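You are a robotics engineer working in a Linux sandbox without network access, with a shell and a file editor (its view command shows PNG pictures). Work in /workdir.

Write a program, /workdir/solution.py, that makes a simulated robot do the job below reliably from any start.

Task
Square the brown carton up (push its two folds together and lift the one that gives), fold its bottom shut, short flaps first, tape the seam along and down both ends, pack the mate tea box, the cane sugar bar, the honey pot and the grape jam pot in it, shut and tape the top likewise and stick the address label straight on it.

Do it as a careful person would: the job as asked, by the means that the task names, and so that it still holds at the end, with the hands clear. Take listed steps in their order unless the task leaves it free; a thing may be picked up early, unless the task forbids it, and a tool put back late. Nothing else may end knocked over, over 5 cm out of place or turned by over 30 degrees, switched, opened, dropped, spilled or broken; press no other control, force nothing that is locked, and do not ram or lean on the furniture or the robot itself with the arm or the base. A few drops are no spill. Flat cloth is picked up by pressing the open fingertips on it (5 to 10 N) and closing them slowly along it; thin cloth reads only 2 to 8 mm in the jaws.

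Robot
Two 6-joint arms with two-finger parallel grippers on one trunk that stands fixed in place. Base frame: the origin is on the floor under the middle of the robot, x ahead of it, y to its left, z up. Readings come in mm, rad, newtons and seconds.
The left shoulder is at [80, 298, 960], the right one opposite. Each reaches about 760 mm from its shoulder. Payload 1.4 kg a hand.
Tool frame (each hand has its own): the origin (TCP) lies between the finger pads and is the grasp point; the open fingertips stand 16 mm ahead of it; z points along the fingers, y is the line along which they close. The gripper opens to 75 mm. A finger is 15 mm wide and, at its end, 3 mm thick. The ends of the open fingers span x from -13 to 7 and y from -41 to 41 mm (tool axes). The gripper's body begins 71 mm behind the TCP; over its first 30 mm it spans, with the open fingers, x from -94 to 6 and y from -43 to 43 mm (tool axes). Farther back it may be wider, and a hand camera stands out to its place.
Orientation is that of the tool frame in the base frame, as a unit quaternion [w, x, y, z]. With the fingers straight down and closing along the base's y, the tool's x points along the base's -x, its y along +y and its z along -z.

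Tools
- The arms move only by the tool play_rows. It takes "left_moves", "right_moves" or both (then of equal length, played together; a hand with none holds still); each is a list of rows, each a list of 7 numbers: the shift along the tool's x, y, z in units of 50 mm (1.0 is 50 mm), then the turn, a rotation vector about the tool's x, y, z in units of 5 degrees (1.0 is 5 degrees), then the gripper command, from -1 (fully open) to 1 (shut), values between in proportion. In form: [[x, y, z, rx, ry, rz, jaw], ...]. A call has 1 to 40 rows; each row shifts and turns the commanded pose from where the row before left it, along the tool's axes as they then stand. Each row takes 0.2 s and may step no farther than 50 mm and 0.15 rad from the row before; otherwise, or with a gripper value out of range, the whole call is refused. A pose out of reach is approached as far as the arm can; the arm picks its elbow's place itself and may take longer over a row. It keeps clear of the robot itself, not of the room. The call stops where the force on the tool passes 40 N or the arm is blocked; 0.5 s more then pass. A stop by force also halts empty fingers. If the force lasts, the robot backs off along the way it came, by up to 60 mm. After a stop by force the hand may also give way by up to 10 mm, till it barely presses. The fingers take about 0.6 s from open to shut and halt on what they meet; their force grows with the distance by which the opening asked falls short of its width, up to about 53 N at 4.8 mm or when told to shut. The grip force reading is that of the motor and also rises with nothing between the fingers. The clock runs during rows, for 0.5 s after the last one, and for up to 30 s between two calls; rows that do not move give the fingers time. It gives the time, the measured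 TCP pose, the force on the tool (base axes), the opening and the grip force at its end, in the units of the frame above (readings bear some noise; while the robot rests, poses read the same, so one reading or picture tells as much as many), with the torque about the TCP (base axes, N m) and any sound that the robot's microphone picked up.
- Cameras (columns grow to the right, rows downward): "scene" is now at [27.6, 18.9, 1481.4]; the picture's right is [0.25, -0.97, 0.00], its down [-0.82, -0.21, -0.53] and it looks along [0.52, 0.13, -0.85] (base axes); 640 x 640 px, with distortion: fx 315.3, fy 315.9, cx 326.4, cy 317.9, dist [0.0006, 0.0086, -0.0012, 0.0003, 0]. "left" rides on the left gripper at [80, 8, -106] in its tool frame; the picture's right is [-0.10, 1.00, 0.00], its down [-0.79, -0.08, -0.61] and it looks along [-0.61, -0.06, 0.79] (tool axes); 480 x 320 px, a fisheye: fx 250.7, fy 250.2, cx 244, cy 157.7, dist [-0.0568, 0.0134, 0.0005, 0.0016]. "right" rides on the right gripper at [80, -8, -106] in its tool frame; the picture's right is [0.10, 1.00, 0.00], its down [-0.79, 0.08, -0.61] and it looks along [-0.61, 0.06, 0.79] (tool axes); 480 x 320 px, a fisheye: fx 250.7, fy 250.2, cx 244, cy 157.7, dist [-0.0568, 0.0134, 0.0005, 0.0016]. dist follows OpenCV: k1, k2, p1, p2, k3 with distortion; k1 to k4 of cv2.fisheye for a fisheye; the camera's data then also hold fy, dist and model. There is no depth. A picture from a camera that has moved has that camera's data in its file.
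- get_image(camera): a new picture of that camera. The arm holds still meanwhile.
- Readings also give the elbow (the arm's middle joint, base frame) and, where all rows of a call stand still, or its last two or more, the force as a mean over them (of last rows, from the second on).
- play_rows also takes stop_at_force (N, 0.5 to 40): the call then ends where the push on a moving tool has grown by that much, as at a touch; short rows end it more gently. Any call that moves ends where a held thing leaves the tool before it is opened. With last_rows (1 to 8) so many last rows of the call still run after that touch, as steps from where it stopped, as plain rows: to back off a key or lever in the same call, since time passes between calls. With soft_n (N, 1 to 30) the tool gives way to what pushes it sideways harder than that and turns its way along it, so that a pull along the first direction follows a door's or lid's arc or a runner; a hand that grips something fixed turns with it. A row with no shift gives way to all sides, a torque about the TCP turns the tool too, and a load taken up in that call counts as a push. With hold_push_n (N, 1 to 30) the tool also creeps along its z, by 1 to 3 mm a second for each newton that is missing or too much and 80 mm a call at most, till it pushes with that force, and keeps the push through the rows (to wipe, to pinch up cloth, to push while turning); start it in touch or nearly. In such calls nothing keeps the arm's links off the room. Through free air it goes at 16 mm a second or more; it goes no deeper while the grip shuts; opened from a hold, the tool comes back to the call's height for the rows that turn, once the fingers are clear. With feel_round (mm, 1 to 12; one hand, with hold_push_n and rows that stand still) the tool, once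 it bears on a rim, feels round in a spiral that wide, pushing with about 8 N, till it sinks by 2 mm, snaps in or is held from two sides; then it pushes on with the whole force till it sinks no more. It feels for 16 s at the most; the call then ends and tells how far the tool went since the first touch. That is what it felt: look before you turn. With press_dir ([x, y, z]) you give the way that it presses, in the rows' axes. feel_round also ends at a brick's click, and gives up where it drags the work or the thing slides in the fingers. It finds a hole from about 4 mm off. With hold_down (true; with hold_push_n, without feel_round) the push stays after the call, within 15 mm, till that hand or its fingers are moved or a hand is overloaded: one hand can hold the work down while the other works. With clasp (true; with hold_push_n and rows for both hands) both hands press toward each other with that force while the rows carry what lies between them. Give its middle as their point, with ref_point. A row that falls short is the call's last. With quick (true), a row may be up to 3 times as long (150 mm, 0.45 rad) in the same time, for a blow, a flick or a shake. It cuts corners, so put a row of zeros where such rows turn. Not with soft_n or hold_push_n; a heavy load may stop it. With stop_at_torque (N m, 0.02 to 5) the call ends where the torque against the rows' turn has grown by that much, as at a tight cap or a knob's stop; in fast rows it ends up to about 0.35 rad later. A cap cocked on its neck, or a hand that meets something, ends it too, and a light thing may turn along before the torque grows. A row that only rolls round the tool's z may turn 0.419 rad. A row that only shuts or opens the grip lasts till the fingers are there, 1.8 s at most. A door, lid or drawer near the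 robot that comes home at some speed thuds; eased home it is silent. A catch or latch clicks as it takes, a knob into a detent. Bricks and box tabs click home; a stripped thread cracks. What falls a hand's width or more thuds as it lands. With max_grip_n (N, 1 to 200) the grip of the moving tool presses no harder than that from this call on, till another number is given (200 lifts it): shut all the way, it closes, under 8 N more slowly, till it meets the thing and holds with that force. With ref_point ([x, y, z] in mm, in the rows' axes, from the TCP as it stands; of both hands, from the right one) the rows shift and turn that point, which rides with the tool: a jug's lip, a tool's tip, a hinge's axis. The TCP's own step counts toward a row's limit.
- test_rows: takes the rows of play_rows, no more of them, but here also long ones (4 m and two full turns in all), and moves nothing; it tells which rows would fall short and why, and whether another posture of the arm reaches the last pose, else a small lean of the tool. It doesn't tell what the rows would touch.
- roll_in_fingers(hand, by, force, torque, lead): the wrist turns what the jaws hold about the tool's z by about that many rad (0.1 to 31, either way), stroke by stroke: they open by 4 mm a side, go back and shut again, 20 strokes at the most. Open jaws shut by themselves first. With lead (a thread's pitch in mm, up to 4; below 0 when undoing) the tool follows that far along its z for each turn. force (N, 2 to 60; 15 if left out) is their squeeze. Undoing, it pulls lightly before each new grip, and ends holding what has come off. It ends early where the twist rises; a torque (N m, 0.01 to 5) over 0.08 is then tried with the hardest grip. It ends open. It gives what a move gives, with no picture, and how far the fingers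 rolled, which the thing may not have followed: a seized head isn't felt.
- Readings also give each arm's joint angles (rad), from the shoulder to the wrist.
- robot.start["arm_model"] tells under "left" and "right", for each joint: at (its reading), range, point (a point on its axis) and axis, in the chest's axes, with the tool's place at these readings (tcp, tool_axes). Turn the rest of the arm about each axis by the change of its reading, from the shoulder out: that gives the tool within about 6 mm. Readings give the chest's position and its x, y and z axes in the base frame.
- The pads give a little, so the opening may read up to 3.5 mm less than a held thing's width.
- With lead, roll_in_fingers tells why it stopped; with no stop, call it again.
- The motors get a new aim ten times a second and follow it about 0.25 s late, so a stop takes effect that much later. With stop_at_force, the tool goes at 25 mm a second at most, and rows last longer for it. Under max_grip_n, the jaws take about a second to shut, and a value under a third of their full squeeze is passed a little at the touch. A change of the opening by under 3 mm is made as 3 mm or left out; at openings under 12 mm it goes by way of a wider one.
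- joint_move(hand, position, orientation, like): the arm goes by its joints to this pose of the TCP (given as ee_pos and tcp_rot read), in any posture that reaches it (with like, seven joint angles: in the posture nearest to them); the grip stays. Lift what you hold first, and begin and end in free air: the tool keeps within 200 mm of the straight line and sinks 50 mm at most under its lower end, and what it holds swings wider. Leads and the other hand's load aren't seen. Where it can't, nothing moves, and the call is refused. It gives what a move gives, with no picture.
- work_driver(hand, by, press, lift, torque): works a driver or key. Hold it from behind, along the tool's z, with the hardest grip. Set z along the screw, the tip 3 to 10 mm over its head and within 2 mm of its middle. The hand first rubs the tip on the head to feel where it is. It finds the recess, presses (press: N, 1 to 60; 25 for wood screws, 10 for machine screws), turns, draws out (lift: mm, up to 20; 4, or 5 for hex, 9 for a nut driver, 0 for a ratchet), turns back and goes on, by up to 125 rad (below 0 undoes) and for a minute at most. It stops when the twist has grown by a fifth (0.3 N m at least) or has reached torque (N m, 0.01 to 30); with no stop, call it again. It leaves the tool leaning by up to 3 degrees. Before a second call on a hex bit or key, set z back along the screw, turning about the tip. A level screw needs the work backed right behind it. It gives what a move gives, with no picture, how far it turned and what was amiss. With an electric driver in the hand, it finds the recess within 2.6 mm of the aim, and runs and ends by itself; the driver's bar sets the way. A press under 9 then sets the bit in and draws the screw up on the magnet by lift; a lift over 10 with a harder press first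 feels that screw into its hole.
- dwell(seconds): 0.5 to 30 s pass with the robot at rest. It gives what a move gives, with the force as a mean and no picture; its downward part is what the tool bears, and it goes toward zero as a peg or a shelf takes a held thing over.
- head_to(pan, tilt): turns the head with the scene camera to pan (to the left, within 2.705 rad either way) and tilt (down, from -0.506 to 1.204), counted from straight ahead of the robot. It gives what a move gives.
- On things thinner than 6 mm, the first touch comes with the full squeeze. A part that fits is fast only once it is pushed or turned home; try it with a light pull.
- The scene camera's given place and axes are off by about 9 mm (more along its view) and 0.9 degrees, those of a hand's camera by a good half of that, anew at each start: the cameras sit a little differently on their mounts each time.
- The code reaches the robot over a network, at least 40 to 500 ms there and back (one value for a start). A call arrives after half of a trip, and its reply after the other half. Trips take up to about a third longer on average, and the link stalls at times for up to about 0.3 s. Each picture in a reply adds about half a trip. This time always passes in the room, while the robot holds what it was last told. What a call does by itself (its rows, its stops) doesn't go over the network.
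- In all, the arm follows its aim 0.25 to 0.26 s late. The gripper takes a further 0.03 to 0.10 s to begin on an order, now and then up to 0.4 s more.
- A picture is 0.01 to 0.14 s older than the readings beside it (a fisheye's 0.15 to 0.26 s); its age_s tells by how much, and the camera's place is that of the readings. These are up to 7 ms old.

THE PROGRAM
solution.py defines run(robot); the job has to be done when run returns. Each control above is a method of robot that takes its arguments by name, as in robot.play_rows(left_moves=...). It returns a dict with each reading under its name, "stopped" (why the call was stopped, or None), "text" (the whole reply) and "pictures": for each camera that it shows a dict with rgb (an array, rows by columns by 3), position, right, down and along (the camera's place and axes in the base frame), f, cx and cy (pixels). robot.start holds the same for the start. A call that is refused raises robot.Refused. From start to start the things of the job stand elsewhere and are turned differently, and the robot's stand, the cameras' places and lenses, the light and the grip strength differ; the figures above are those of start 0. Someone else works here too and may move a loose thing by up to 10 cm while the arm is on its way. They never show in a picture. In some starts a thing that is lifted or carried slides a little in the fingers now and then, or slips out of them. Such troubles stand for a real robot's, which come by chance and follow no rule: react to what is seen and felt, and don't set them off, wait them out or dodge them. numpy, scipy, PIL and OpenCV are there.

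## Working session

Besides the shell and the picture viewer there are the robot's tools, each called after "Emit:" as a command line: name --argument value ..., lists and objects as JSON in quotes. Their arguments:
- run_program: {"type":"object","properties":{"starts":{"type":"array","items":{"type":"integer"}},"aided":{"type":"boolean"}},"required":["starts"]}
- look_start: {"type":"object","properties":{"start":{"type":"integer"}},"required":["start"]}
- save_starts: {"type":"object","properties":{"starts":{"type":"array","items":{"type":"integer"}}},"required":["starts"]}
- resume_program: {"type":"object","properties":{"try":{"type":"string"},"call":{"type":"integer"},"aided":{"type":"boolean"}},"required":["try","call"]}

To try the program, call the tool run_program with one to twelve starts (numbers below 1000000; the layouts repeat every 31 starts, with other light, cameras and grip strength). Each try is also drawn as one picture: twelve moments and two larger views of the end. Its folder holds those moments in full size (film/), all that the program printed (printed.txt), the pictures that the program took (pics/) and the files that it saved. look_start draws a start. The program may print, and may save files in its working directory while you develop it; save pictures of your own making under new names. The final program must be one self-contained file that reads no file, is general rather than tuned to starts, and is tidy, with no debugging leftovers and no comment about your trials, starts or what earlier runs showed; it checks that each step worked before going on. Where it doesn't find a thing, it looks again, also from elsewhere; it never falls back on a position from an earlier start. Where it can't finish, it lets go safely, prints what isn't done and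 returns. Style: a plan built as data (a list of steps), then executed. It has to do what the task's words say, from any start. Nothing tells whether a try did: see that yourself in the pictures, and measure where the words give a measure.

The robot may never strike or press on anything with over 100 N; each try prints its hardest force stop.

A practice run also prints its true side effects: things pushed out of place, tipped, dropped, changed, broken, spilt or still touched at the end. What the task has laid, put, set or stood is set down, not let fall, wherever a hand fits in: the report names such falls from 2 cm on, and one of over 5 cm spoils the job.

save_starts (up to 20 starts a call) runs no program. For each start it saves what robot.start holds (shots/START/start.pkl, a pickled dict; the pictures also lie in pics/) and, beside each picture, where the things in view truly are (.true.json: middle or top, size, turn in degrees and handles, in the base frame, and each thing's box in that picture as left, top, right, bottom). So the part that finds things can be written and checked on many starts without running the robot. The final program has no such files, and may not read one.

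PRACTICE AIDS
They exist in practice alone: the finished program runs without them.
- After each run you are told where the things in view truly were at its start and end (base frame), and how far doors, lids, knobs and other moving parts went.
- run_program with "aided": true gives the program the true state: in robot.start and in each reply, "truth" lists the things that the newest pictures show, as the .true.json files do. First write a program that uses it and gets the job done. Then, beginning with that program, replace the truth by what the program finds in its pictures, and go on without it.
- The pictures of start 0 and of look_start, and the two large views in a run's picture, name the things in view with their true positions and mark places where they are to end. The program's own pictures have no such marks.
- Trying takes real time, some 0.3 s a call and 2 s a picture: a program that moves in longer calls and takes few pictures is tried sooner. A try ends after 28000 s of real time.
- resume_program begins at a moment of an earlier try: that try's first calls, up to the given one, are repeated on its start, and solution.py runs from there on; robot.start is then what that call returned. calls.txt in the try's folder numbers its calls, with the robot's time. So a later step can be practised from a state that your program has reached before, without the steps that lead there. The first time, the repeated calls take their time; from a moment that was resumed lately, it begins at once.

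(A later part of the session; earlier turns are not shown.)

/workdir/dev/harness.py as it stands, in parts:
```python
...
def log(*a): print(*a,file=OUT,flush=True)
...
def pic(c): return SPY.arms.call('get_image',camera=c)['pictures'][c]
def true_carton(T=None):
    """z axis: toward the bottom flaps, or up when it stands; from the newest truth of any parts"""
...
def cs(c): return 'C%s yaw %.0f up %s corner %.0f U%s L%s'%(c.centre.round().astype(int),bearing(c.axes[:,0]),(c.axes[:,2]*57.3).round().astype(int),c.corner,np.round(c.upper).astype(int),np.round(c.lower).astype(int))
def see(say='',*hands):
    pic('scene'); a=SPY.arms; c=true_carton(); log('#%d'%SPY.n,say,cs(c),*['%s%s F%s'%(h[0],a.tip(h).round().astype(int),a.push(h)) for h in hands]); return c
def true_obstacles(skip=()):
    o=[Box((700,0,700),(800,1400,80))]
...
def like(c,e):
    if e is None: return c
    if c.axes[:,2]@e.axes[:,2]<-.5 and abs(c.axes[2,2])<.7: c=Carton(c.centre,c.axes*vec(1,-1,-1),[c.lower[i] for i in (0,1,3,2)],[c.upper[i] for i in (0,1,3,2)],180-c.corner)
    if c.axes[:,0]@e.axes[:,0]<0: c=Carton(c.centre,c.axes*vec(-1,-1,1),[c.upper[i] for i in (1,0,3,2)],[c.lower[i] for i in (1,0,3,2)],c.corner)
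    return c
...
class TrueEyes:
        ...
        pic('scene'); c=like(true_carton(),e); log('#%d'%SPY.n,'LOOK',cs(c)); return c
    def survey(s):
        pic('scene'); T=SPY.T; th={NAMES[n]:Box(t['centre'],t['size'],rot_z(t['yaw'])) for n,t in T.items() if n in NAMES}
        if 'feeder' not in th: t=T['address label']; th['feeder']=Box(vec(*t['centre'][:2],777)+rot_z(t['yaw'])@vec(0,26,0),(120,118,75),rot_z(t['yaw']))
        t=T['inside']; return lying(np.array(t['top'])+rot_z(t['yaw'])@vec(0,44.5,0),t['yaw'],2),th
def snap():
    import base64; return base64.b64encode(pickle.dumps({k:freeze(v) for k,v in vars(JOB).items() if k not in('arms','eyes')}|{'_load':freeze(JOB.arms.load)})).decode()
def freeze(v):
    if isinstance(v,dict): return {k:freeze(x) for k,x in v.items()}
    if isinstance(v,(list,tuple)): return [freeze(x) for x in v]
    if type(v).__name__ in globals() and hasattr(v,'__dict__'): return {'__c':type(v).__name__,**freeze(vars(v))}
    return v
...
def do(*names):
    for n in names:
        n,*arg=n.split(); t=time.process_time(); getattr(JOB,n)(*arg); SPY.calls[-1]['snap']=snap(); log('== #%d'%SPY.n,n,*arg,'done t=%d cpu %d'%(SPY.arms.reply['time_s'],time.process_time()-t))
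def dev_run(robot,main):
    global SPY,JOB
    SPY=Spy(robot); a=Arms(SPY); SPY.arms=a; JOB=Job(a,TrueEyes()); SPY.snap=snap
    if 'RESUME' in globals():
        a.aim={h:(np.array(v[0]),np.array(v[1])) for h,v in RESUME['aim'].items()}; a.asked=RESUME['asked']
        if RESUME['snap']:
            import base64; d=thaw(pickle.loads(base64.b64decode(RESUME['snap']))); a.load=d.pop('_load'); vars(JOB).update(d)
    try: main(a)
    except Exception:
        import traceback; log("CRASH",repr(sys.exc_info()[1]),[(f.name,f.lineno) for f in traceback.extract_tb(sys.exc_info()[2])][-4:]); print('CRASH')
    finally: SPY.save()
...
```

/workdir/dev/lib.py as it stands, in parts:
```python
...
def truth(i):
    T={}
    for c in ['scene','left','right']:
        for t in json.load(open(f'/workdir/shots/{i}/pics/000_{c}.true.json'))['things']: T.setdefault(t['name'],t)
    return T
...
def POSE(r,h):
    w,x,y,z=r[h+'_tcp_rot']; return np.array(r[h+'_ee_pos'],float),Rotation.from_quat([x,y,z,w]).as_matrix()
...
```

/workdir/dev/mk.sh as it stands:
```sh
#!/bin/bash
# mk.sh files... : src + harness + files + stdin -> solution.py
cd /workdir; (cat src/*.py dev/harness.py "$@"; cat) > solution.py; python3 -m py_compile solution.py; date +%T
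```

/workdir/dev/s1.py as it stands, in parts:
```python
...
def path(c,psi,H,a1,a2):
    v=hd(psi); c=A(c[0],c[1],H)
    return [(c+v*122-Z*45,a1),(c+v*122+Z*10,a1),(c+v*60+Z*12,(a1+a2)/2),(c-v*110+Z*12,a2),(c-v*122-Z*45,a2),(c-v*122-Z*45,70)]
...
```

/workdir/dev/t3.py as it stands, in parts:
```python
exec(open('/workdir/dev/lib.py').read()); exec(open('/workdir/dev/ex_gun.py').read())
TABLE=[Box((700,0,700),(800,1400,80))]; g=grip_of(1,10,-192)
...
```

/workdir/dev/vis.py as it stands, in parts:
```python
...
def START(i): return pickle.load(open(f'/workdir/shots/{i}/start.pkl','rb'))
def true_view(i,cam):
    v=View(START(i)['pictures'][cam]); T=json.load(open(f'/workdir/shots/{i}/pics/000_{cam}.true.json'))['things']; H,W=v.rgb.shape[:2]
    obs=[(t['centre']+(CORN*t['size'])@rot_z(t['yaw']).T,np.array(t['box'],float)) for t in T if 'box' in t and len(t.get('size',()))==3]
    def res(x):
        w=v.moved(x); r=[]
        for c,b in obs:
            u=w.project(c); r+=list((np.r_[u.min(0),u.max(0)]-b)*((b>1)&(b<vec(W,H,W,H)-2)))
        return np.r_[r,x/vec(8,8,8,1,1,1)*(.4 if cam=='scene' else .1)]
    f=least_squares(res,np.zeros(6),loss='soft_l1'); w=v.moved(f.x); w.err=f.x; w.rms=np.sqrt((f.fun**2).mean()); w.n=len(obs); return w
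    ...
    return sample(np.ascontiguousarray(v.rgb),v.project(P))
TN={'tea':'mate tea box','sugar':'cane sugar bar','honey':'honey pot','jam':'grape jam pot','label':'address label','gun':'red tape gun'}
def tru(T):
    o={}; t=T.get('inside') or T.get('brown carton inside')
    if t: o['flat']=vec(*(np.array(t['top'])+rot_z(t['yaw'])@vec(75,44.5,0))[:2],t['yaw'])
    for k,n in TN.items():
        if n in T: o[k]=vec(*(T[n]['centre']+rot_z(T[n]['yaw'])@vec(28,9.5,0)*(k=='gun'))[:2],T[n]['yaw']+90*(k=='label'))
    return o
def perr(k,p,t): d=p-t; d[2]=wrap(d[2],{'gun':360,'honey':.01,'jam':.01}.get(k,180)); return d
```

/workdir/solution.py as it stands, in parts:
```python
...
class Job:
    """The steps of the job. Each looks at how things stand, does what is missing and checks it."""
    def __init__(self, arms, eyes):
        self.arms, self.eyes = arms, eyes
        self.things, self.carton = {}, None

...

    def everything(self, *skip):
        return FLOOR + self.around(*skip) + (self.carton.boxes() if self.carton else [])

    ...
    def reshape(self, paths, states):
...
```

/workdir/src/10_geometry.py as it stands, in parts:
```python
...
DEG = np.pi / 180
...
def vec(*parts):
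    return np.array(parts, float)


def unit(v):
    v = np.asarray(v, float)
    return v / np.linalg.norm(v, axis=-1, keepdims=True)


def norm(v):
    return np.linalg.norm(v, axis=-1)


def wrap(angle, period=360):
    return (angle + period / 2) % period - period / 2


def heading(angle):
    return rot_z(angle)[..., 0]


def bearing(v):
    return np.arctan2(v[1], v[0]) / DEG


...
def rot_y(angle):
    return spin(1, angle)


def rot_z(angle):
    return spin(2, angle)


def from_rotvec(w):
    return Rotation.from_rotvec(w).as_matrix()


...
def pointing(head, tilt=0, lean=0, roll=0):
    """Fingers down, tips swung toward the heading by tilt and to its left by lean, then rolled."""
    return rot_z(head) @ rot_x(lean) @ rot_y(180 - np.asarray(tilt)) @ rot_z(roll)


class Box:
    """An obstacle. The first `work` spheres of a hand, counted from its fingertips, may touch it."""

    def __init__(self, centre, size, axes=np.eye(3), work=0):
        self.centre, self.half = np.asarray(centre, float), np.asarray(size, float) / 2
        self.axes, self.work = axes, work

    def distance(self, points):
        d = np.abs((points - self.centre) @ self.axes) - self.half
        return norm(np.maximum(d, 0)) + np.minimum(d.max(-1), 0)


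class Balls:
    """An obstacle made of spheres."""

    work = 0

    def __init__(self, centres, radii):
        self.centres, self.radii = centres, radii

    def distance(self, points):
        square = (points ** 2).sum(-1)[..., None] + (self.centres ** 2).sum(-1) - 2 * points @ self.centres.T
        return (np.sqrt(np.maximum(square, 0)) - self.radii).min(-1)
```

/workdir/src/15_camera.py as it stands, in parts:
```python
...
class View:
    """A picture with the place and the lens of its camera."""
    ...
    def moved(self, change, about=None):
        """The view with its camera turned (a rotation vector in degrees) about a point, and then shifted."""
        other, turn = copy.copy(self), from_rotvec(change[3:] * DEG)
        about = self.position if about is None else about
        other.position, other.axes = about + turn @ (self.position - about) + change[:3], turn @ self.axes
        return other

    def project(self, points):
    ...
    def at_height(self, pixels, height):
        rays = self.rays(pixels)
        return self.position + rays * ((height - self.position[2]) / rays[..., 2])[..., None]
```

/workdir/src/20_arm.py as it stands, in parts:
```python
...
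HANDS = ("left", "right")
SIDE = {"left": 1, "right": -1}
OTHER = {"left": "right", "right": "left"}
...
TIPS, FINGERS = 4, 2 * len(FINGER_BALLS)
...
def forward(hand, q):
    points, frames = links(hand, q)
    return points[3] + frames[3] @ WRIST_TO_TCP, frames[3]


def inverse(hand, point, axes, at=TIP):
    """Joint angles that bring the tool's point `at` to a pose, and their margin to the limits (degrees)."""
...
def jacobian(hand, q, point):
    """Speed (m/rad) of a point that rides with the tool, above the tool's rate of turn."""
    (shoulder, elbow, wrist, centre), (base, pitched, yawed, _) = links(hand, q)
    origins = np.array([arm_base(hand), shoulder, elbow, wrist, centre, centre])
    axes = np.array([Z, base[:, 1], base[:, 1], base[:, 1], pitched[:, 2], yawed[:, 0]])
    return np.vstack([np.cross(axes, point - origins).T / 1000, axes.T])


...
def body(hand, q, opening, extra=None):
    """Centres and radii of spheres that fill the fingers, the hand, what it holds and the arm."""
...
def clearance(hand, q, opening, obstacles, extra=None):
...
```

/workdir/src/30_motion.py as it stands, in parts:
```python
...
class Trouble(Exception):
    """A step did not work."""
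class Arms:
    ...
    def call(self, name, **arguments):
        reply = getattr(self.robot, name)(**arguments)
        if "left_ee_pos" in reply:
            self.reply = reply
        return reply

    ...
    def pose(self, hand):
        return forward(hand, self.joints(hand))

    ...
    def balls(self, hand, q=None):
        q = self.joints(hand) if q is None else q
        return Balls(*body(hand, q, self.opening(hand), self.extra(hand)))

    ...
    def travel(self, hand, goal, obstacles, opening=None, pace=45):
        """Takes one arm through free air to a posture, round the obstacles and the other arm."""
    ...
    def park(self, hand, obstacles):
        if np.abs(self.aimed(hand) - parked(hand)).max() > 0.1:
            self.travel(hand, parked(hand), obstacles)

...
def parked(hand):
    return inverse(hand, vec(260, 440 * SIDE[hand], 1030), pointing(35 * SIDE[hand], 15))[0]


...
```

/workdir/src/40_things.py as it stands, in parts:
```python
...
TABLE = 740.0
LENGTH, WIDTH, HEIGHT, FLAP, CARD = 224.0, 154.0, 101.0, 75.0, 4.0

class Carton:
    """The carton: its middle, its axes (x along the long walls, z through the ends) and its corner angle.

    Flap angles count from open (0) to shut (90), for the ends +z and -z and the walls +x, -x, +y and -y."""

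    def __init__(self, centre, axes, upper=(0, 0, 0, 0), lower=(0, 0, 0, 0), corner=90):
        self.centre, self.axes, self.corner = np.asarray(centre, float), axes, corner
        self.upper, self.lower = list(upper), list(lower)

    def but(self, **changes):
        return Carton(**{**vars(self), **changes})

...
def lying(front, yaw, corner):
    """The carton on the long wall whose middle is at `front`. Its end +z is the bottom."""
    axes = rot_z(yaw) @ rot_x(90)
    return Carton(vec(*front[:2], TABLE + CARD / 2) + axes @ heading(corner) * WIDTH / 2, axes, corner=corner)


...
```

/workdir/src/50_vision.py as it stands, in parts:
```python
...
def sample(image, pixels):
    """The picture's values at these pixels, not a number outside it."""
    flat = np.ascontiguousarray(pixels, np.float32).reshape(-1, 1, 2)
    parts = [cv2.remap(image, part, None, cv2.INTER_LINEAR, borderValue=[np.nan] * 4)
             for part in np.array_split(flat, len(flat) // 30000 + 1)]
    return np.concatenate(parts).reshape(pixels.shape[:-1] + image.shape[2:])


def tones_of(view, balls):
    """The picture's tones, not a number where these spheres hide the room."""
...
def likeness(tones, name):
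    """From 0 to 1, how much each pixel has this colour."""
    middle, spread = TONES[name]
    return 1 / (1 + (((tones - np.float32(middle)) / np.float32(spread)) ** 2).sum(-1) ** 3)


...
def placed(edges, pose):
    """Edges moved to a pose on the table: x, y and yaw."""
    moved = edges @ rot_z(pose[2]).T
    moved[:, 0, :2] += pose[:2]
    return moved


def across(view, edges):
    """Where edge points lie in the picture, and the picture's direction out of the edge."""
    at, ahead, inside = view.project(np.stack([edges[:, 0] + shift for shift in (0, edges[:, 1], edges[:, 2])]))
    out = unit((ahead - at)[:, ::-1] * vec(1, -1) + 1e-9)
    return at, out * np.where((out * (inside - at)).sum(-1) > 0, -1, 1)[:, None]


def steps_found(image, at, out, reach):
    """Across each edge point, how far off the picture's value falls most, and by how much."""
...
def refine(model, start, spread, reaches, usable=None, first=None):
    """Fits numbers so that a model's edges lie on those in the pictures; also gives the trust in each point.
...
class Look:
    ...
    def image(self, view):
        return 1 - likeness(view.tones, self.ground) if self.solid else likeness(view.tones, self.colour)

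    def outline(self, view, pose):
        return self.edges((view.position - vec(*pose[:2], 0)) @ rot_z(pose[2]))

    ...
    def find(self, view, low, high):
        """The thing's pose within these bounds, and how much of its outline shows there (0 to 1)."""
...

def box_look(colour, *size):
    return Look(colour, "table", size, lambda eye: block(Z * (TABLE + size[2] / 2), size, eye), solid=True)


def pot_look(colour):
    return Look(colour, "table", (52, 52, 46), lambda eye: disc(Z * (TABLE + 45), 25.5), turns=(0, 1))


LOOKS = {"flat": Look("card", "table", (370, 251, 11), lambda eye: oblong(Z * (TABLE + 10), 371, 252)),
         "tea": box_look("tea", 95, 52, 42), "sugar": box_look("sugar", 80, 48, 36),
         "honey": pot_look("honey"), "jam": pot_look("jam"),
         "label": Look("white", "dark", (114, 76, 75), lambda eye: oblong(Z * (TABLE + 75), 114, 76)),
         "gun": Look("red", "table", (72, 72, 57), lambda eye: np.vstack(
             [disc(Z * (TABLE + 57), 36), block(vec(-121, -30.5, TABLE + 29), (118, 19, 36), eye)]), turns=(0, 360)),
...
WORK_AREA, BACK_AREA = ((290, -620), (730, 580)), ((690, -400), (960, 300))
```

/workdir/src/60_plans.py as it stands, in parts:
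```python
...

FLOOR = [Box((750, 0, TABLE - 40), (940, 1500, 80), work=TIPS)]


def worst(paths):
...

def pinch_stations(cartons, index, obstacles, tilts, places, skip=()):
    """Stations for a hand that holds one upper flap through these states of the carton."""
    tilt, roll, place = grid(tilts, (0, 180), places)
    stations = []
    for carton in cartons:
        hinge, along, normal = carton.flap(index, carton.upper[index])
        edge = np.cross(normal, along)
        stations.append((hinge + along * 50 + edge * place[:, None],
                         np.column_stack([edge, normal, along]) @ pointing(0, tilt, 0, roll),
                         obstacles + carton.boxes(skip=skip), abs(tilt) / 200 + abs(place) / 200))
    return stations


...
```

View /workdir/v/a.png

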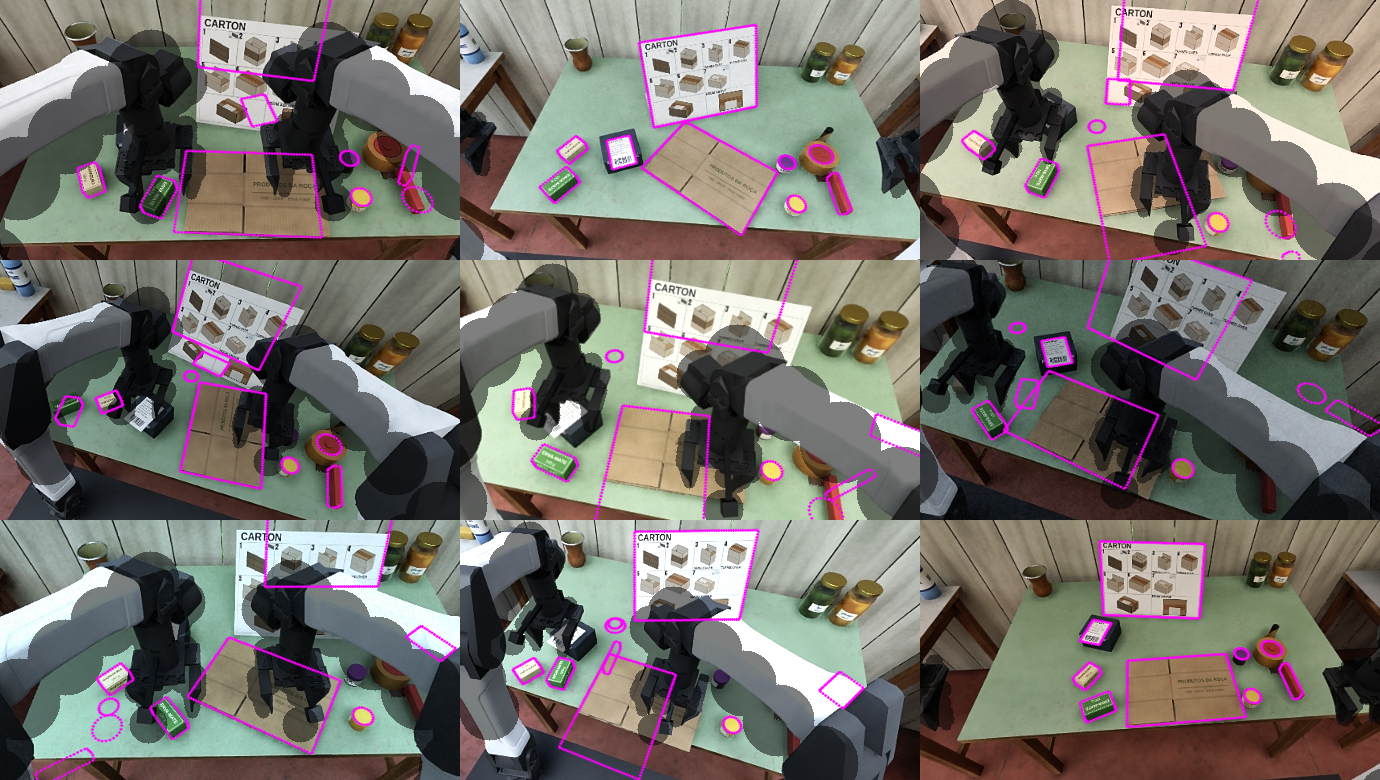

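```bash
cd /workdir; cat > src/55_eyes.py <<'E'
# ---------------------------------------------------------------- looking

HEAD = {"pan": 0.0, "tilt": 1.05}
SURVEY_POSTURES = {"left": [], "right": []}
CAMERA_SPREAD = {"scene": vec(8, 8, 10, 0.7, 0.7, 0.7), "left": vec(5, 5, 6, 0.45, 0.45, 0.45),
                 "right": vec(5, 5, 6, 0.45, 0.45, 0.45)}
LANDMARKS = ("flat", "honey", "jam", "label", "tea", "sugar")


class Eyes:
    """Takes pictures and knows how far off the cameras sit on their mounts."""

    def __init__(self, arms):
        self.arms, self.errors, self.mounts = arms, {camera: np.zeros(6) for camera in CAMERA_SPREAD}, {}
        for hand in HANDS:
            view, (point, axes) = View(arms.reply["pictures"][hand]), arms.read(hand)
            self.mounts[hand] = axes.T @ (view.position - point), axes.T @ view.axes

    def corrected(self, view, errors, offsets):
        if view.camera == "scene":
            return view.moved(errors["scene"])
        point, axes = forward(view.camera, view.joints + offsets[view.camera])
        other, (place, attitude), error = copy.copy(view), self.mounts[view.camera], errors[view.camera]
        other.position, other.axes = point + axes @ (place + error[:3]), axes @ from_rotvec(error[3:] * DEG) @ attitude
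        return other

    def raw(self, camera):
        view = View(self.arms.call("get_image", camera=camera)["pictures"][camera])
        view.camera = camera
        if camera in HANDS:
            axes = view.axes @ self.mounts[camera][1].T
            view.joints = inverse(camera, view.position - axes @ self.mounts[camera][0], axes, at=0)[0]
        view.tones = tones_of(self.corrected(view, self.errors, self.arms.offset), [self.arms.balls(hand) for hand in HANDS])
        return view

    def look(self, camera="scene"):
        return self.corrected(self.raw(camera), self.errors, self.arms.offset)

    def calibrate(self, views, poses):
        """Finds the joints' offsets and the cameras' errors with which all views agree on where the things are."""
        def unpack(numbers):
            sixes = numbers[:30].reshape(5, 6)
            return dict(zip(CAMERA_SPREAD, sixes)), dict(zip(HANDS, sixes[3:] * DEG)), dict(zip(poses, numbers[30:].reshape(-1, 3)))

        sights = [[(name, LOOKS[name].image(view), LOOKS[name].outline(view, pose)) for name, pose in poses.items()
                   if not np.isnan(sample(view.tones, view.project(vec(*pose[:2], TABLE)))).any() or name == "flat"]
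                  for view in views]

        def model(numbers):
            errors, offsets, places = unpack(numbers)
            return [(true, image, placed(edges, places[name])) for true, seen in
                    zip((self.corrected(view, errors, offsets) for view in views), sights) for name, image, edges in seen]

        start = np.r_[np.zeros(30), np.ravel(list(poses.values()))]
        spread = np.r_[np.ravel(list(CAMERA_SPREAD.values())), np.tile((1.2, 2, 2, 2.5, 2.5, 2.5), 2), np.tile((40, 40, 5), len(poses))]
        numbers, trust = refine(model, start, spread, (32, 22, 14, 9, 6, 4, 3))
        self.errors, self.arms.offset, _ = unpack(numbers)
        self.debug = numbers, trust, model
        return trust.mean()


E
cat > /tmp/d.py <<'E'
import sys; sys.path.insert(0,'/workdir/dev')
from vis import *
rnd=np.random.default_rng(0); S=START(8)
class A: 
    reply=S
    def read(s,h): return POSE(S,h)
eyes=Eyes(A()); lay=[tru(truth(i)) for i in (0,4,10,16)]; lay=[{k:l[k] for k in LANDMARKS} for l in lay]
obs=[Box((500,0,780),(700,1400,120)),Box((800,0,880),(200,900,280)),Box((720,0,800),(180,900,160))]
def fake(cam,q):
    v=View(S['pictures'][cam]); v.camera=cam; v.joints=q; return v
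sp=np.r_[np.ravel(list(CAMERA_SPREAD.values())),np.tile((1.2,2,2,2.5,2.5,2.5),2),np.tile((40,40,5),6)]
def info(cam,q,poses):
    v=fake(cam,q)
    def tv(x): six=x[:30].reshape(5,6); return eyes.corrected(v,dict(zip(CAMERA_SPREAD,six)),dict(zip(HANDS,six[3:]*DEG)))
    x0=np.r_[np.zeros(30),np.ravel(list(poses.values()))]; w=tv(x0); Es=[LOOKS[k].outline(w,p)[::2] for k,p in poses.items()]
    E=lambda x:np.vstack([placed(e,p) for e,p in zip(Es,x[30:].reshape(-1,3))])
    at,out=across(w,E(x0)); ok=np.ones(len(at),bool)
    if cam!='scene':
        w.rgb=w.rgb; t=tones_of(w,[Balls(*body(cam,q,75))]); ok=~np.isnan(sample(t,at)[:,0])&(norm(at-w.middle)<230)
    idx=[i for i in range(48) if i>=30 or (i<6)==(cam=='scene')]; J=np.zeros((len(at),48))
    for i in idx: x=x0.copy(); x[i]+=sp[i]/50; J[:,i]=((tv(x).project(E(x)[:,0])-at)*out).sum(1)*50
    J=J[ok]; I=J.T@J/2**2
    if cam!='scene':
        k=18+6*HANDS.index(cam); B=np.zeros((48,6)); B[k:k+6]=np.diag(vec(.2,.2,.2,.35,.35,.35)/sp[k:k+6]); I=I-I@B@np.linalg.inv(np.eye(6)+B.T@I@B)@B.T@I
    return I
def rand(h,n,work):
    o=[]
    while len(o)<n:
        p=vec(rnd.uniform(300,620),SIDE[h]*rnd.uniform(-100,400),rnd.uniform(760,980) if work else rnd.uniform(860,1020)); R=pointing(rnd.uniform(-180,180),rnd.uniform(0,70),0,rnd.uniform(-180,180)); g,m=inverse(h,p,R)
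        if m<9: continue
        if not work:
            look=R@vec(-.61,0,.79); c=p+R@vec(80,0,-122); hit=c+look*(745-c[2])/look[2]
            if look[2]>-.4 or not(350<hit[0]<700 and abs(hit[1])<300) or clearance(h,g,75,obs+[Balls(*body(OTHER[h],parked(OTHER[h]),75))])<25: continue
        o.append(np.round(g/DEG)*DEG)
    return o
W=np.zeros((48,48))
for h in HANDS:
    k=18+6*HANDS.index(h)
    for q in rand(h,60,1):
        p,R=forward(h,q); J=np.zeros((3,48)); J[:,k:k+6]=jacobian(h,q,p)[:3]*1000*DEG*sp[k:k+6]; J[0,30]-=sp[30]; J[1,31]-=sp[31]; J[:2,32]-=vec(-(p[1]+50),p[0]-480)*DEG*sp[32]; W+=J.T@J/120
C=[(h,q,np.array([info(h,q,l) for l in lay])) for h in HANDS for q in rand(h,110,0)]
I=np.array([np.eye(48)+info('scene',None,l) for l in lay]); val=lambda I:np.sqrt(np.trace(np.linalg.inv(I)@W,axis1=1,axis2=2).mean()); ch=[]
for n in range(14):
    c=min((c for c in C if c[0]==HANDS[n%2]),key=lambda c:val(I+c[2])); I=I+c[2]; ch.append(c); C=[d for d in C if d is not c]; print(n,'%.1f'%val(I),c[0],(c[1]/DEG).round().astype(int).tolist(),forward(c[0],c[1])[0].round())
E
time OMP_NUM_THREADS=1 python3 /tmp/d.py
```

```text
0 20.1 left [-15, 38, 67, 73, 1, 6] [448. 204. 921.]
1 9.5 right [18, 29, 86, 48, -4, -35] [ 481. -202.  903.]
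2 7.6 left [0, -29, 156, 15, -17, 106] [344. 292. 905.]
3 5.9 right [31, -16, 149, -14, 28, 105] [ 299.  -21. 1003.]
4 5.1 left [-46, 45, 58, 68, 25, -91] [428. -37. 910.]
5 4.1 right [34, 41, 70, 78, -12, -100] [ 447. -132.  901.]
6 3.7 left [17, 24, 118, 16, -58, -52] [441. 250. 912.]
7 3.3 right [53, 19, 98, 62, -31, 51] [302. -72. 917.]
8 3.1 left [-57, 51, 64, 68, 34, 101] [425. -25. 889.]
9 2.8 right [-22, 24, 109, 51, 55, 92] [ 435. -278.  945.]
10 2.7 left [-21, 47, 64, 65, -61, -36] [411.  -4. 974.]
11 2.6 right [75, 32, 104, 30, -64, -98] [328.  48. 946.]
12 2.5 left [-62, 11, 136, -7, 62, 97] [363.  86. 963.]
13 2.3 right [10, 22, 97, 68, 14, -82] [ 382. -245.  895.]
real	0m28.946s
user	0m26.523s
sys	0m2.259s
```

```bash
cd /workdir; python3 - <<'E'
p='src/55_eyes.py'; s=open(p).read()
s=s.replace('''SURVEY_POSTURES = {"left": [], "right": []}''','''SURVEY_POSTURES = {
    "left": ((17, 24, 118, 16, -58, -52), (-21, 47, 64, 65, -61, -36), (-46, 45, 58, 68, 25, -91),
             (-15, 38, 67, 73, 1, 6), (-57, 51, 64, 68, 34, 101), (0, -29, 156, 15, -17, 106)),
    "right": ((-22, 24, 109, 51, 55, 92), (31, -16, 149, -14, 28, 105), (53, 19, 98, 62, -31, 51),
              (18, 29, 86, 48, -4, -35), (34, 41, 70, 78, -12, -100), (75, 32, 104, 30, -64, -98))}''')
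s=s.rstrip()+'''

    def carton(self, expected):
        carton, shown = fit_carton(self.look(), expected)
        if shown < 0.6:
            raise Trouble("the carton is not to be seen as it should stand")
        return carton


'''
open(p,'w').write(s)
p='src/10_geometry.py'; s=open(p).read()
s=s.replace('''class Balls:''','''class Can:
    """An upright cylinder as an obstacle."""

    work = 0

    def __init__(self, centre, radius, height):
        self.centre, self.half = centre, vec(radius, height / 2)

    def distance(self, points):
        off = points - self.centre
        return outside(np.stack([norm(off[..., :2]), np.abs(off[..., 2])], -1) - self.half)


class Balls:''').replace('''        d = np.abs((points - self.centre) @ self.axes) - self.half
        return norm(np.maximum(d, 0)) + np.minimum(d.max(-1), 0)
''','''        return outside(np.abs((points - self.centre) @ self.axes) - self.half)
''').replace('''class Box:''','''def outside(excess):
    return norm(np.maximum(excess, 0)) + np.minimum(excess.max(-1), 0)


class Box:''')
open(p,'w').write(s)
p='src/40_things.py'; s=open(p).read()
s=s.replace('''

class Carton:''','''GOODS = {"tea": (95, 52, 42), "sugar": (80, 48, 36), "honey": (52, 52, 46), "jam": (52, 52, 46)}
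POTS = ("honey", "jam")


def solids(name, pose):
    """The obstacles that a thing makes at this x, y and yaw."""
    axes = rot_z(pose[2])

    def at(x, y, z):
        return vec(*pose[:2], TABLE) + axes @ vec(x, y, z)

    if name in POTS:
        return [Can(at(0, 0, 23), 26, 46)]
    if name in GOODS:
        return [Box(at(0, 0, GOODS[name][2] / 2), GOODS[name], axes)]
    return {"label": [Box(at(26, 0, 37), (118, 120, 75), axes), Box(at(0, 0, 74), (114, 76, 2), axes)],
            "gun": [Can(at(0, 0, 29), 53, 58), Box(at(-121, -32, 24), (122, 24, 48), axes),
                    Box(at(-60, -30, 29), (50, 50, 58), axes), Box(at(85, -32, 28), (100, 28, 56), axes @ rot_z(-38))],
            "leaflet": [Box(at(20, 0, 120), (50, 430, 330), axes @ rot_y(30))]}[name]


class Carton:''',1)
open(p,'w').write(s)
p='src/50_vision.py'; s=open(p).read()
s=s.replace('"tea": box_look("tea", 95, 52, 42), "sugar": box_look("sugar", 80, 48, 36)','"tea": box_look("tea"), "sugar": box_look("sugar")').replace('''def box_look(colour, *size):
''','''def box_look(colour):
    size = GOODS[colour]
''').replace('"table", (52, 52, 46), lambda','"table", GOODS[colour], lambda')
s=s.rstrip()+'''


def darker_way(view, pose, points):
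    """The pose, turned half round if these points of the thing are darker then."""
    poses = [pose, vec(*pose[:2], wrap(pose[2] + 180))]
    return min(poses, key=lambda pose: np.nanmean(sample(view.tones, view.project(
        points @ rot_z(pose[2]).T + vec(*pose[:2], TABLE)))[..., 2].min(-1)))


SLOTS = np.stack(np.broadcast_arrays(np.arange(-39, -26, 2), np.r_[-115:-55:8, 60:120:8][:, None], 12), -1)
FEEDER_BACK = np.stack(np.broadcast_arrays(np.arange(66, 80, 4), np.arange(-40, 41, 10)[:, None], 73), -1)
PANEL_CORNERS = np.array([(0, 1, 1), (0, -1, 1), (0, -1, -1), (0, 1, -1)])


def panel_corners(boxes):
    return np.array([box.centre + PANEL_CORNERS * box.half @ box.axes.T for box in boxes])


def panel_edges(boxes):
    corners, parts = panel_corners(boxes), np.linspace(0.06, 0.94, 12)[:, None, None, None]
    along = np.roll(corners, -1, 1) - corners
    points = corners + along * parts
    return np.stack(np.broadcast_arrays(points, unit(along), unit(corners.mean(1, keepdims=True) - points)), -2).reshape(-1, 3, 3)


def in_sight(eye, points, boxes):
    """Which of the points no panel hides."""
    seen = np.ones(len(points), bool)
    for box in boxes:
        start, way = (points - box.centre) @ box.axes, unit(eye - points) @ box.axes
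        far = -start[:, 0] / np.where(abs(way[:, 0]) > 1e-6, way[:, 0], 1e-6)
        seen &= (far < 5) | (np.abs(start + way * far[:, None]) > box.half + 2)[:, 1:].any(1)
    return seen


def silhouette(view, boxes):
    mask = np.zeros(view.rgb.shape[:2], np.uint8)
    for corners in view.project(panel_corners(boxes)):
        cv2.fillConvexPoly(mask, np.rint(corners * 16).astype(np.int32), 1, shift=4)
    return mask


def fit_carton(view, expected):
    """The carton's place, corner and upper flaps in the scene picture, and how much of it looks like card."""
    upright = expected.axes[2, 2] > 0.7
    cover = np.nan_to_num(likeness(view.tones, "card") - likeness(view.tones, "table") - likeness(view.tones, "white") / 2)
    shades = view.tones * np.float32((3, 2, 1.5))

    def state(numbers):
        x, y, turn, corner, *upper = numbers
        height = expected.centre[2] if upright else TABLE + CARD / 2 + np.sin(corner * DEG) * WIDTH / 2
        return expected.but(centre=vec(x, y, height), axes=rot_z(turn) @ expected.axes, corner=corner, upper=upper)

    def best_shift(numbers):
        carton = state(numbers)
        mask = silhouette(view, carton.boxes())
        left, top, wide, high = cv2.boundingRect(mask)
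        window = np.pad(cover, 45)[top:top + high + 90, left:left + wide + 90]
        _, score, _, at = cv2.minMaxLoc(cv2.matchTemplate(window, np.float32(mask[top:top + high, left:left + wide]), cv2.TM_CCORR))
        return score, np.r_[view.at_height(view.project(carton.centre) + at - 45, carton.centre[2])[:2], numbers[2:]]

    def evidence(numbers):
        boxes = state(numbers).boxes()
        edges = panel_edges(boxes)
        edges = edges[in_sight(view.position, edges[:, 0], boxes)]
        strength = steps_found(shades, *across(view, edges), 1)[1]
        return (np.minimum(strength, 0.45) - 0.22).sum() + (cover * silhouette(view, boxes)).sum() / 25

    def scan(numbers, index, values):
        return max((np.r_[numbers[:index], value, numbers[index + 1:]] for value in values), key=evidence)

    def visible(numbers):
        boxes = state(numbers).boxes()
        return in_sight(view.position, panel_edges(boxes)[:, 0], boxes)

    def settled(numbers, reaches):
        return refine(lambda numbers: [(view, shades, panel_edges(state(numbers).boxes()))], numbers,
                      [8, 8, 5, 5] + [8 if upright else 0.5] * 4, reaches, visible)[0]

    numbers = vec(*expected.centre[:2], 0, expected.corner, *expected.upper)
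    corners = expected.corner + np.arange(-30, 31, 10) if upright else np.r_[2, 15:121:12]
    for turns, corners in ((range(-40, 41, 8), corners), (range(-6, 7, 2), None)):
        corners = numbers[3] + np.arange(-6, 7, 3) if corners is None else corners
        numbers = max((best_shift(np.r_[numbers[:2], numbers[2] + turn, max(2, corner), numbers[4:]])
                       for turn in turns for corner in corners), key=lambda option: option[0])[1]
    numbers = settled(numbers, (5, 3))
    for index in range(4, 8) if upright else ():
        numbers = scan(numbers, index, range(-16, 101, 4))
    carton = state(settled(numbers, (4, 3, 2)))
    carton.corner = max(2, carton.corner)
    mask = silhouette(view, carton.boxes()) > 0
    return carton, 1 - np.nanmean(likeness(view.tones[mask], "table") + likeness(view.tones[mask], "white")) * 4


'''
open(p,'w').write(s)
p='src/70_job.py'; s=open(p).read()
a=s.index('        self.things, self.carton = {}, None'); b=s.index('    def everything')
s=s[:a]+'''        self.poses, self.carton = {}, None

    def around(self, *skip):
        return [solid for name, pose in self.poses.items() if name not in skip for solid in solids(name, pose)]

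'''+s[b:]
a=s.index('    def survey'); b=s.index('    def pinch')
s=s[:a]+'''    def find_all(self, view):
        found = {name: look.find(view, *(BACK_AREA if name == "leaflet" else WORK_AREA)) for name, look in LOOKS.items()}
        log("found", *["%s %.2f" % (name, shown) for name, (_, shown) in found.items()])
        poses = {name: pose for name, (pose, _) in found.items()}
        self.poses = {**poses, "label": darker_way(view, poses["label"], FEEDER_BACK)}
        x, y, yaw = darker_way(view, self.poses.pop("flat"), SLOTS)
        self.carton = lying(vec(x, y, 0) - heading(yaw) * WIDTH / 2, yaw, 2)
        return poses

    def survey(self):
        arms, eyes = self.arms, self.eyes
        for hand in HANDS:
            arms.park(hand, UNKNOWN_ROOM)
        arms.call("head_to", **HEAD)
        views = [eyes.raw("scene")]
        poses = self.find_all(views[0])
        for hand in HANDS:
            for posture in SURVEY_POSTURES[hand]:
                arms.travel(hand, vec(*posture) * DEG, self.everything())
                views.append(eyes.raw(hand))
            arms.park(hand, self.everything())
        log("calibrated", eyes.calibrate(views, {name: poses[name] for name in LANDMARKS}))
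        self.find_all(eyes.look())

'''+s[b:]
open(p,'w').write(s)
p='src/60_plans.py'; s=open(p).read()
s=s.replace('''work=TIPS)]
''','''work=TIPS)]
UNKNOWN_ROOM = [Box((750, 0, TABLE), (940, 1500, 160)), Box((900, 0, 870), (440, 1000, 280))]
''',1)
open(p,'w').write(s)
p='dev/harness.py'; s=open(p).read()
a=s.index('NAMES='); b=s.index('def snap')
s=s[:a]+'''TN={'tea':'mate tea box','sugar':'cane sugar bar','honey':'honey pot','jam':'grape jam pot','label':'address label','gun':'red tape gun'}
def tru(T):
    return {k:vec(*(T[n]['centre']+rot_z(T[n]['yaw'])@vec(28,9.5,0)*(k=='gun'))[:2],T[n]['yaw']+90*(k=='label')) for k,n in TN.items() if n in T}
def perr(k,p,t): d=p-t; d[2]=wrap(d[2],{'gun':360,'label':360,'honey':.01,'jam':.01}.get(k,180)); return d
def errs():
    t=tru(SPY.T); log('err',*['%s%s'%(k[:2],perr(k,p,t[k]).round().astype(int)) for k,p in JOB.poses.items() if k in t])
def cerr(c):
    if not SPY.T: return ''
    t=like(true_carton(),c); return 'ERR %s %.0f %.0f %s'%((c.centre-t.centre).round().astype(int),wrap(bearing(c.axes[:,0])-bearing(t.axes[:,0])),c.corner-t.corner,np.round(vec(*c.upper)-t.upper).astype(int))
_fit=fit_carton
def fit_carton(view,e):
    c,q=_fit(view,e); SPY.calls[-1]['expected']=freeze(e); log('#%d'%SPY.n,'LOOK %.2f'%q,cs(c),cerr(c)); return c,q
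'''+s[b:]
s=s.replace("|{'_load':freeze(JOB.arms.load)}","|{'_load':freeze(JOB.arms.load),'_cal':(JOB.arms.offset,JOB.eyes.errors,JOB.eyes.mounts)}")
s=s.replace("JOB=Job(a,TrueEyes()); SPY.snap=snap","JOB=Job(a,Eyes(a) if 'RESUME' not in globals() else object.__new__(Eyes)); JOB.eyes.arms=a; SPY.snap=snap")
s=s.replace("a.load=d.pop('_load');","a.load=d.pop('_load'); a.offset,JOB.eyes.errors,JOB.eyes.mounts=d.pop('_cal');")
s=s.replace("    pic('scene'); a=SPY.arms\n    log('#%d'%SPY.n,say,*[round","    if not SPY.T: return\n    pic('scene'); a=SPY.arms\n    log('#%d'%SPY.n,say,*[round")
open(p,'w').write(s)
p='src/60_plans.py'; s=open(p).read()
open(p,'w').write(s)
E
dev/mk.sh <<'E'
def main(a):
    do('survey'); errs(); log(cerr(JOB.carton),JOB.poses['leaflet']); log(JOB.eyes.debug[0][:30])
E
```

```text
08:50:35
```

Emit:
run_program --starts '[8,12,18,13]' --aided true

```text
start 8: the program ran to its end; ended at 66 s after 31 calls; force stops 0; side effects: none; picture: runs/060_start8/film.png
truly, at the start (base frame, mm): brown carton middle [480.0, -55.0, 742.0], turned -90.0 degrees; mate tea box middle [357.0, 211.0, 761.0], turned 78.0 degrees; brown carton inside top [435.0, -55.0, 818.0], turned -90.0 degrees; cane sugar bar middle [467.0, 302.0, 758.0], turned -64.0 degrees; honey pot middle [345.0, -399.0, 763.0], turned 40.0 degrees; grape jam pot middle [521.0, -390.0, 763.0], turned 67.0 degrees; address label middle [565.0, 160.0, 815.0], turned -90.0 degrees; brown carton back bottom flap middle [391.0, -205.0, 751.0], turned to 0.0 degrees (shut 90.0, open 0.0); brown carton back wall middle [480.0, -205.0, 751.0], turned to 178.0 degrees (shut 90.0, open 0.0); brown carton front bottom flap middle [391.0, -55.0, 742.0], turned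 to 0.0 degrees (shut 90.0, open 0.0); brown carton left bottom flap middle [395.0, -20.0, 748.0], turned to 0.0 degrees (shut 90.0, open 0.0); brown carton back top flap middle [569.0, -205.0, 751.0], turned to 0.0 degrees (shut 90.0, open 0.0); brown carton left wall middle [480.0, -20.0, 748.0], turned to 2.0 degrees (shut 90.0, open 0.0); brown carton front top flap middle [569.0, -55.0, 742.0], turned to 0.0 degrees (shut 90.0, open 0.0); brown carton left top flap middle [565.0, -20.0, 748.0], turned to 0.0 degrees (shut 90.0, open 0.0); red tape gun middle [503.0, -516.0, 769.0], turned 2.0 degrees
truly, at the end (base frame, mm): brown carton middle [480.0, -55.0, 742.0], turned -90.0 degrees; mate tea box middle [357.0, 211.0, 761.0], turned 78.0 degrees; brown carton inside top [435.0, -55.0, 818.0], turned -90.0 degrees; cane sugar bar middle [467.0, 302.0, 758.0], turned -64.0 degrees; honey pot middle [345.0, -399.0, 763.0], turned 40.0 degrees; grape jam pot middle [521.0, -390.0, 763.0], turned 67.0 degrees; address label middle [565.0, 160.0, 815.0], turned -90.0 degrees; brown carton back bottom flap middle [391.0, -205.0, 751.0], turned to 0.0 degrees (shut 90.0, open 0.0); red tape gun middle [503.0, -516.0, 769.0], turned 2.0 degrees; brown carton back wall middle [480.0, -205.0, 751.0], turned to 178.0 degrees (shut 90.0, open 0.0)
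truly, parts that move: brown carton back bottom flap turns from 90 (shut) to 0 (open) degrees: 0 at the start, 0 to 0 on the way, 0 at the end; brown carton back wall turns from 90 (shut) to 0 (open) degrees: 178 at the start, 178 to 178 on the way, 178 at the end; brown carton front bottom flap turns from 90 (shut) to 0 (open) degrees: 0 at the start, 0 to 0 on the way, 0 at the end; brown carton left bottom flap turns from 90 (shut) to 0 (open) degrees: 0 at the start, 0 to 0 on the way, 0 at the end; brown carton back top flap turns from 90 (shut) to 0 (open) degrees: 0 at the start, 0 to 0 on the way, 0 at the end; brown carton left wall turns from 90 (shut) to 0 (open) degrees: 2 at the start, 2 to 2 on the way, 2 at the end; brown carton front top flap turns from 90 (shut) to 0 (open) degrees: 0 at the start, 0 to 0 on the way, 0 at the end; brown carton left top flap turns from 90 (shut) to 0 (open) degrees: 0 at the start, 0 to 0 on the way, 0 at the end

start 12: the program ran to its end; ended at 73 s after 31 calls; force stops 0; side effects: none; picture: runs/060_start12/film.png
truly, at the start (base frame, mm): brown carton middle [478.0, 43.0, 742.0], turned -70.0 degrees; mate tea box middle [402.0, 288.0, 761.0], turned 171.0 degrees; brown carton inside top [436.0, 28.0, 818.0], turned -70.0 degrees; cane sugar bar middle [479.0, 526.0, 758.0], turned 66.0 degrees; honey pot middle [354.0, -210.0, 763.0], turned 169.0 degrees; grape jam pot middle [556.0, -245.0, 763.0], turned -135.0 degrees; address label middle [597.0, 337.0, 815.0], turned -115.0 degrees; brown carton front bottom flap middle [395.0, 12.0, 742.0], turned to 0.0 degrees (shut 90.0, open 0.0); brown carton left bottom flap middle [386.0, 47.0, 748.0], turned to 0.0 degrees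 (shut 90.0, open 0.0); brown carton back bottom flap middle [447.0, -128.0, 751.0], turned to 0.0 degrees (shut 90.0, open 0.0); brown carton left wall middle [466.0, 76.0, 748.0], turned to 2.0 degrees (shut 90.0, open 0.0); brown carton back wall middle [530.0, -97.0, 751.0], turned to 178.0 degrees (shut 90.0, open 0.0); brown carton left top flap middle [545.0, 106.0, 748.0], turned to 0.0 degrees (shut 90.0, open 0.0); label feeder middle [621.0, 326.0, 777.0], turned -115.0 degrees; brown carton front top flap middle [561.0, 74.0, 742.0], turned to 0.0 degrees (shut 90.0, open 0.0); brown carton back top flap middle [613.0, -66.0, 751.0], turned to 0.0 degrees (shut 90.0, open 0.0)
truly, at the end (base frame, mm): brown carton middle [478.0, 43.0, 742.0], turned -70.0 degrees; mate tea box middle [402.0, 288.0, 761.0], turned 171.0 degrees; brown carton inside top [436.0, 28.0, 818.0], turned -70.0 degrees; cane sugar bar middle [479.0, 526.0, 758.0], turned 66.0 degrees; honey pot middle [354.0, -210.0, 763.0], turned 169.0 degrees; grape jam pot middle [556.0, -245.0, 763.0], turned -135.0 degrees; address label middle [597.0, 337.0, 815.0], turned -115.0 degrees; red tape gun middle [503.0, -366.0, 769.0], turned 2.0 degrees; brown carton right bottom flap middle [463.0, -160.0, 744.0], turned to -0.0 degrees (shut 90.0, open 0.0)
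truly, parts that move: brown carton front bottom flap turns from 90 (shut) to 0 (open) degrees: 0 at the start, 0 to 0 on the way, 0 at the end; brown carton left bottom flap turns from 90 (shut) to 0 (open) degrees: 0 at the start, 0 to 0 on the way, 0 at the end; brown carton back bottom flap turns from 90 (shut) to 0 (open) degrees: 0 at the start, 0 to 0 on the way, 0 at the end; brown carton left wall turns from 90 (shut) to 0 (open) degrees: 2 at the start, 2 to 2 on the way, 2 at the end; brown carton back wall turns from 90 (shut) to 0 (open) degrees: 178 at the start, 178 to 178 on the way, 178 at the end; brown carton left top flap turns from 90 (shut) to 0 (open) degrees: 0 at the start, 0 to 0 on the way, 0 at the end; brown carton front top flap turns from 90 (shut) to 0 (open) degrees: 0 at the start, 0 to 0 on the way, 0 at the end; brown carton back top flap turns from 90 (shut) to 0 (open) degrees: 0 at the start, 0 to 0 on the way, 0 at the end

start 18: the program ran to its end; ended at 66 s after 31 calls; force stops 0; side effects: none; picture: runs/060_start18/film.png
truly, at the start (base frame, mm): mate tea box middle [368.0, 413.0, 761.0], turned 55.0 degrees; brown carton inside top [412.0, 178.0, 818.0], turned -99.0 degrees; cane sugar bar middle [474.0, 560.0, 758.0], turned -158.0 degrees; honey pot middle [388.0, -126.0, 763.0], turned -10.0 degrees; grape jam pot middle [629.0, -157.0, 763.0], turned 8.0 degrees; address label middle [633.0, 309.0, 815.0], turned -58.0 degrees; brown carton back bottom flap middle [346.0, 36.0, 751.0], turned to 0.0 degrees (shut 90.0, open 0.0); brown carton left bottom flap middle [378.0, 219.0, 748.0], turned to 0.0 degrees (shut 90.0, open 0.0); brown carton back wall middle [434.0, 23.0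, 751.0], turned to 178.0 degrees (shut 90.0, open 0.0); brown carton front bottom flap middle [369.0, 184.0, 742.0], turned to 0.0 degrees (shut 90.0, open 0.0); brown carton left wall middle [462.0, 206.0, 748.0], turned to 2.0 degrees (shut 90.0, open 0.0); brown carton back top flap middle [521.0, 9.0, 751.0], turned to 0.0 degrees (shut 90.0, open 0.0); brown carton left top flap middle [546.0, 193.0, 748.0], turned to 0.0 degrees (shut 90.0, open 0.0); brown carton front top flap middle [544.0, 157.0, 742.0], turned to 0.0 degrees (shut 90.0, open 0.0); label feeder middle [655.0, 323.0, 777.0], turned -58.0 degrees
truly, at the end (base frame, mm): brown carton middle [456.0, 171.0, 742.0], turned -99.0 degrees; mate tea box middle [368.0, 413.0, 761.0], turned 55.0 degrees; brown carton inside top [412.0, 178.0, 818.0], turned -99.0 degrees; cane sugar bar middle [474.0, 560.0, 758.0], turned -158.0 degrees; honey pot middle [388.0, -126.0, 763.0], turned -10.0 degrees; grape jam pot middle [629.0, -157.0, 763.0], turned 8.0 degrees; address label middle [633.0, 309.0, 815.0], turned -58.0 degrees; brown carton left bottom flap middle [378.0, 219.0, 748.0], turned to 0.0 degrees (shut 90.0, open 0.0); red tape gun middle [503.0, -316.0, 769.0], turned 2.0 degrees; brown carton front bottom flap middle [369.0, 184.0, 742.0], turned to 0.0 degrees (shut 90.0, open 0.0); brown carton left wall middle [462.0, 206.0, 748.0], turned to 2.0 degrees (shut 90.0, open 0.0)
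truly, parts that move: brown carton back bottom flap turns from 90 (shut) to 0 (open) degrees: 0 at the start, 0 to 0 on the way, 0 at the end; brown carton left bottom flap turns from 90 (shut) to 0 (open) degrees: 0 at the start, 0 to 0 on the way, 0 at the end; brown carton back wall turns from 90 (shut) to 0 (open) degrees: 178 at the start, 178 to 178 on the way, 178 at the end; brown carton front bottom flap turns from 90 (shut) to 0 (open) degrees: 0 at the start, 0 to 0 on the way, 0 at the end; brown carton left wall turns from 90 (shut) to 0 (open) degrees: 2 at the start, 2 to 2 on the way, 2 at the end; brown carton back top flap turns from 90 (shut) to 0 (open) degrees: 0 at the start, 0 to 0 on the way, 0 at the end; brown carton left top flap turns from 90 (shut) to 0 (open) degrees: 0 at the start, 0 to 0 on the way, 0 at the end; brown carton front top flap turns from 90 (shut) to 0 (open) degrees: 0 at the start, 0 to 0 on the way, 0 at the end

start 13: the program ran to its end; ended at 72 s after 31 calls; force stops 0; side effects: none; picture: runs/060_start13/film.png
truly, at the start (base frame, mm): brown carton middle [398.0, -43.0, 742.0], turned 5.0 degrees; mate tea box middle [384.0, 538.0, 761.0], turned 137.0 degrees; brown carton inside top [401.0, -87.0, 818.0], turned 5.0 degrees; cane sugar bar middle [446.0, 395.0, 758.0], turned 134.0 degrees; honey pot middle [386.0, -247.0, 763.0], turned 178.0 degrees; grape jam pot middle [498.0, -239.0, 763.0], turned 57.0 degrees; address label middle [405.0, 239.0, 815.0], turned -112.0 degrees; label feeder middle [430.0, 229.0, 777.0], turned -112.0 degrees; brown carton left bottom flap middle [369.0, -130.0, 748.0], turned to 0.0 degrees (shut 90.0, open 0.0); brown carton left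 wall middle [363.0, -45.0, 748.0], turned to 2.0 degrees (shut 90.0, open 0.0); brown carton front bottom flap middle [405.0, -131.0, 742.0], turned to 0.0 degrees (shut 90.0, open 0.0); brown carton left top flap middle [356.0, 39.0, 748.0], turned to 0.0 degrees (shut 90.0, open 0.0); brown carton front top flap middle [391.0, 46.0, 742.0], turned to 0.0 degrees (shut 90.0, open 0.0); brown carton back bottom flap middle [554.0, -119.0, 751.0], turned to 0.0 degrees (shut 90.0, open 0.0); brown carton back wall middle [547.0, -31.0, 751.0], turned to 178.0 degrees (shut 90.0, open 0.0); brown carton back top flap middle [540.0, 58.0, 751.0], turned to 0.0 degrees (shut 90.0, open 0.0)
truly, at the end (base frame, mm): brown carton middle [398.0, -43.0, 742.0], turned 5.0 degrees; mate tea box middle [384.0, 538.0, 761.0], turned 137.0 degrees; brown carton inside top [401.0, -87.0, 818.0], turned 5.0 degrees; cane sugar bar middle [446.0, 395.0, 758.0], turned 134.0 degrees; honey pot middle [386.0, -247.0, 763.0], turned 178.0 degrees; grape jam pot middle [498.0, -239.0, 763.0], turned 57.0 degrees; address label middle [405.0, 239.0, 815.0], turned -112.0 degrees; red tape gun middle [453.0, -366.0, 769.0], turned 2.0 degrees; label feeder middle [430.0, 229.0, 777.0], turned -112.0 degrees; brown carton left bottom flap middle [369.0, -130.0, 748.0], turned to 0.0 degrees (shut 90.0, open 0.0); brown carton front bottom flap middle [405.0, -131.0, 742.0], turned to 0.0 degrees (shut 90.0, open 0.0)
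truly, parts that move: brown carton left bottom flap turns from 90 (shut) to 0 (open) degrees: 0 at the start, 0 to 0 on the way, 0 at the end; brown carton left wall turns from 90 (shut) to 0 (open) degrees: 2 at the start, 2 to 2 on the way, 2 at the end; brown carton front bottom flap turns from 90 (shut) to 0 (open) degrees: 0 at the start, 0 to 0 on the way, 0 at the end; brown carton left top flap turns from 90 (shut) to 0 (open) degrees: 0 at the start, 0 to 0 on the way, 0 at the end; brown carton front top flap turns from 90 (shut) to 0 (open) degrees: 0 at the start, 0 to 0 on the way, 0 at the end; brown carton back bottom flap turns from 90 (shut) to 0 (open) degrees: 0 at the start, 0 to 0 on the way, 0 at the end; brown carton back wall turns from 90 (shut) to 0 (open) degrees: 178 at the start, 178 to 178 on the way, 178 at the end; brown carton back top flap turns from 90 (shut) to 0 (open) degrees: 0 at the start, 0 to 0 on the way, 0 at the end
```

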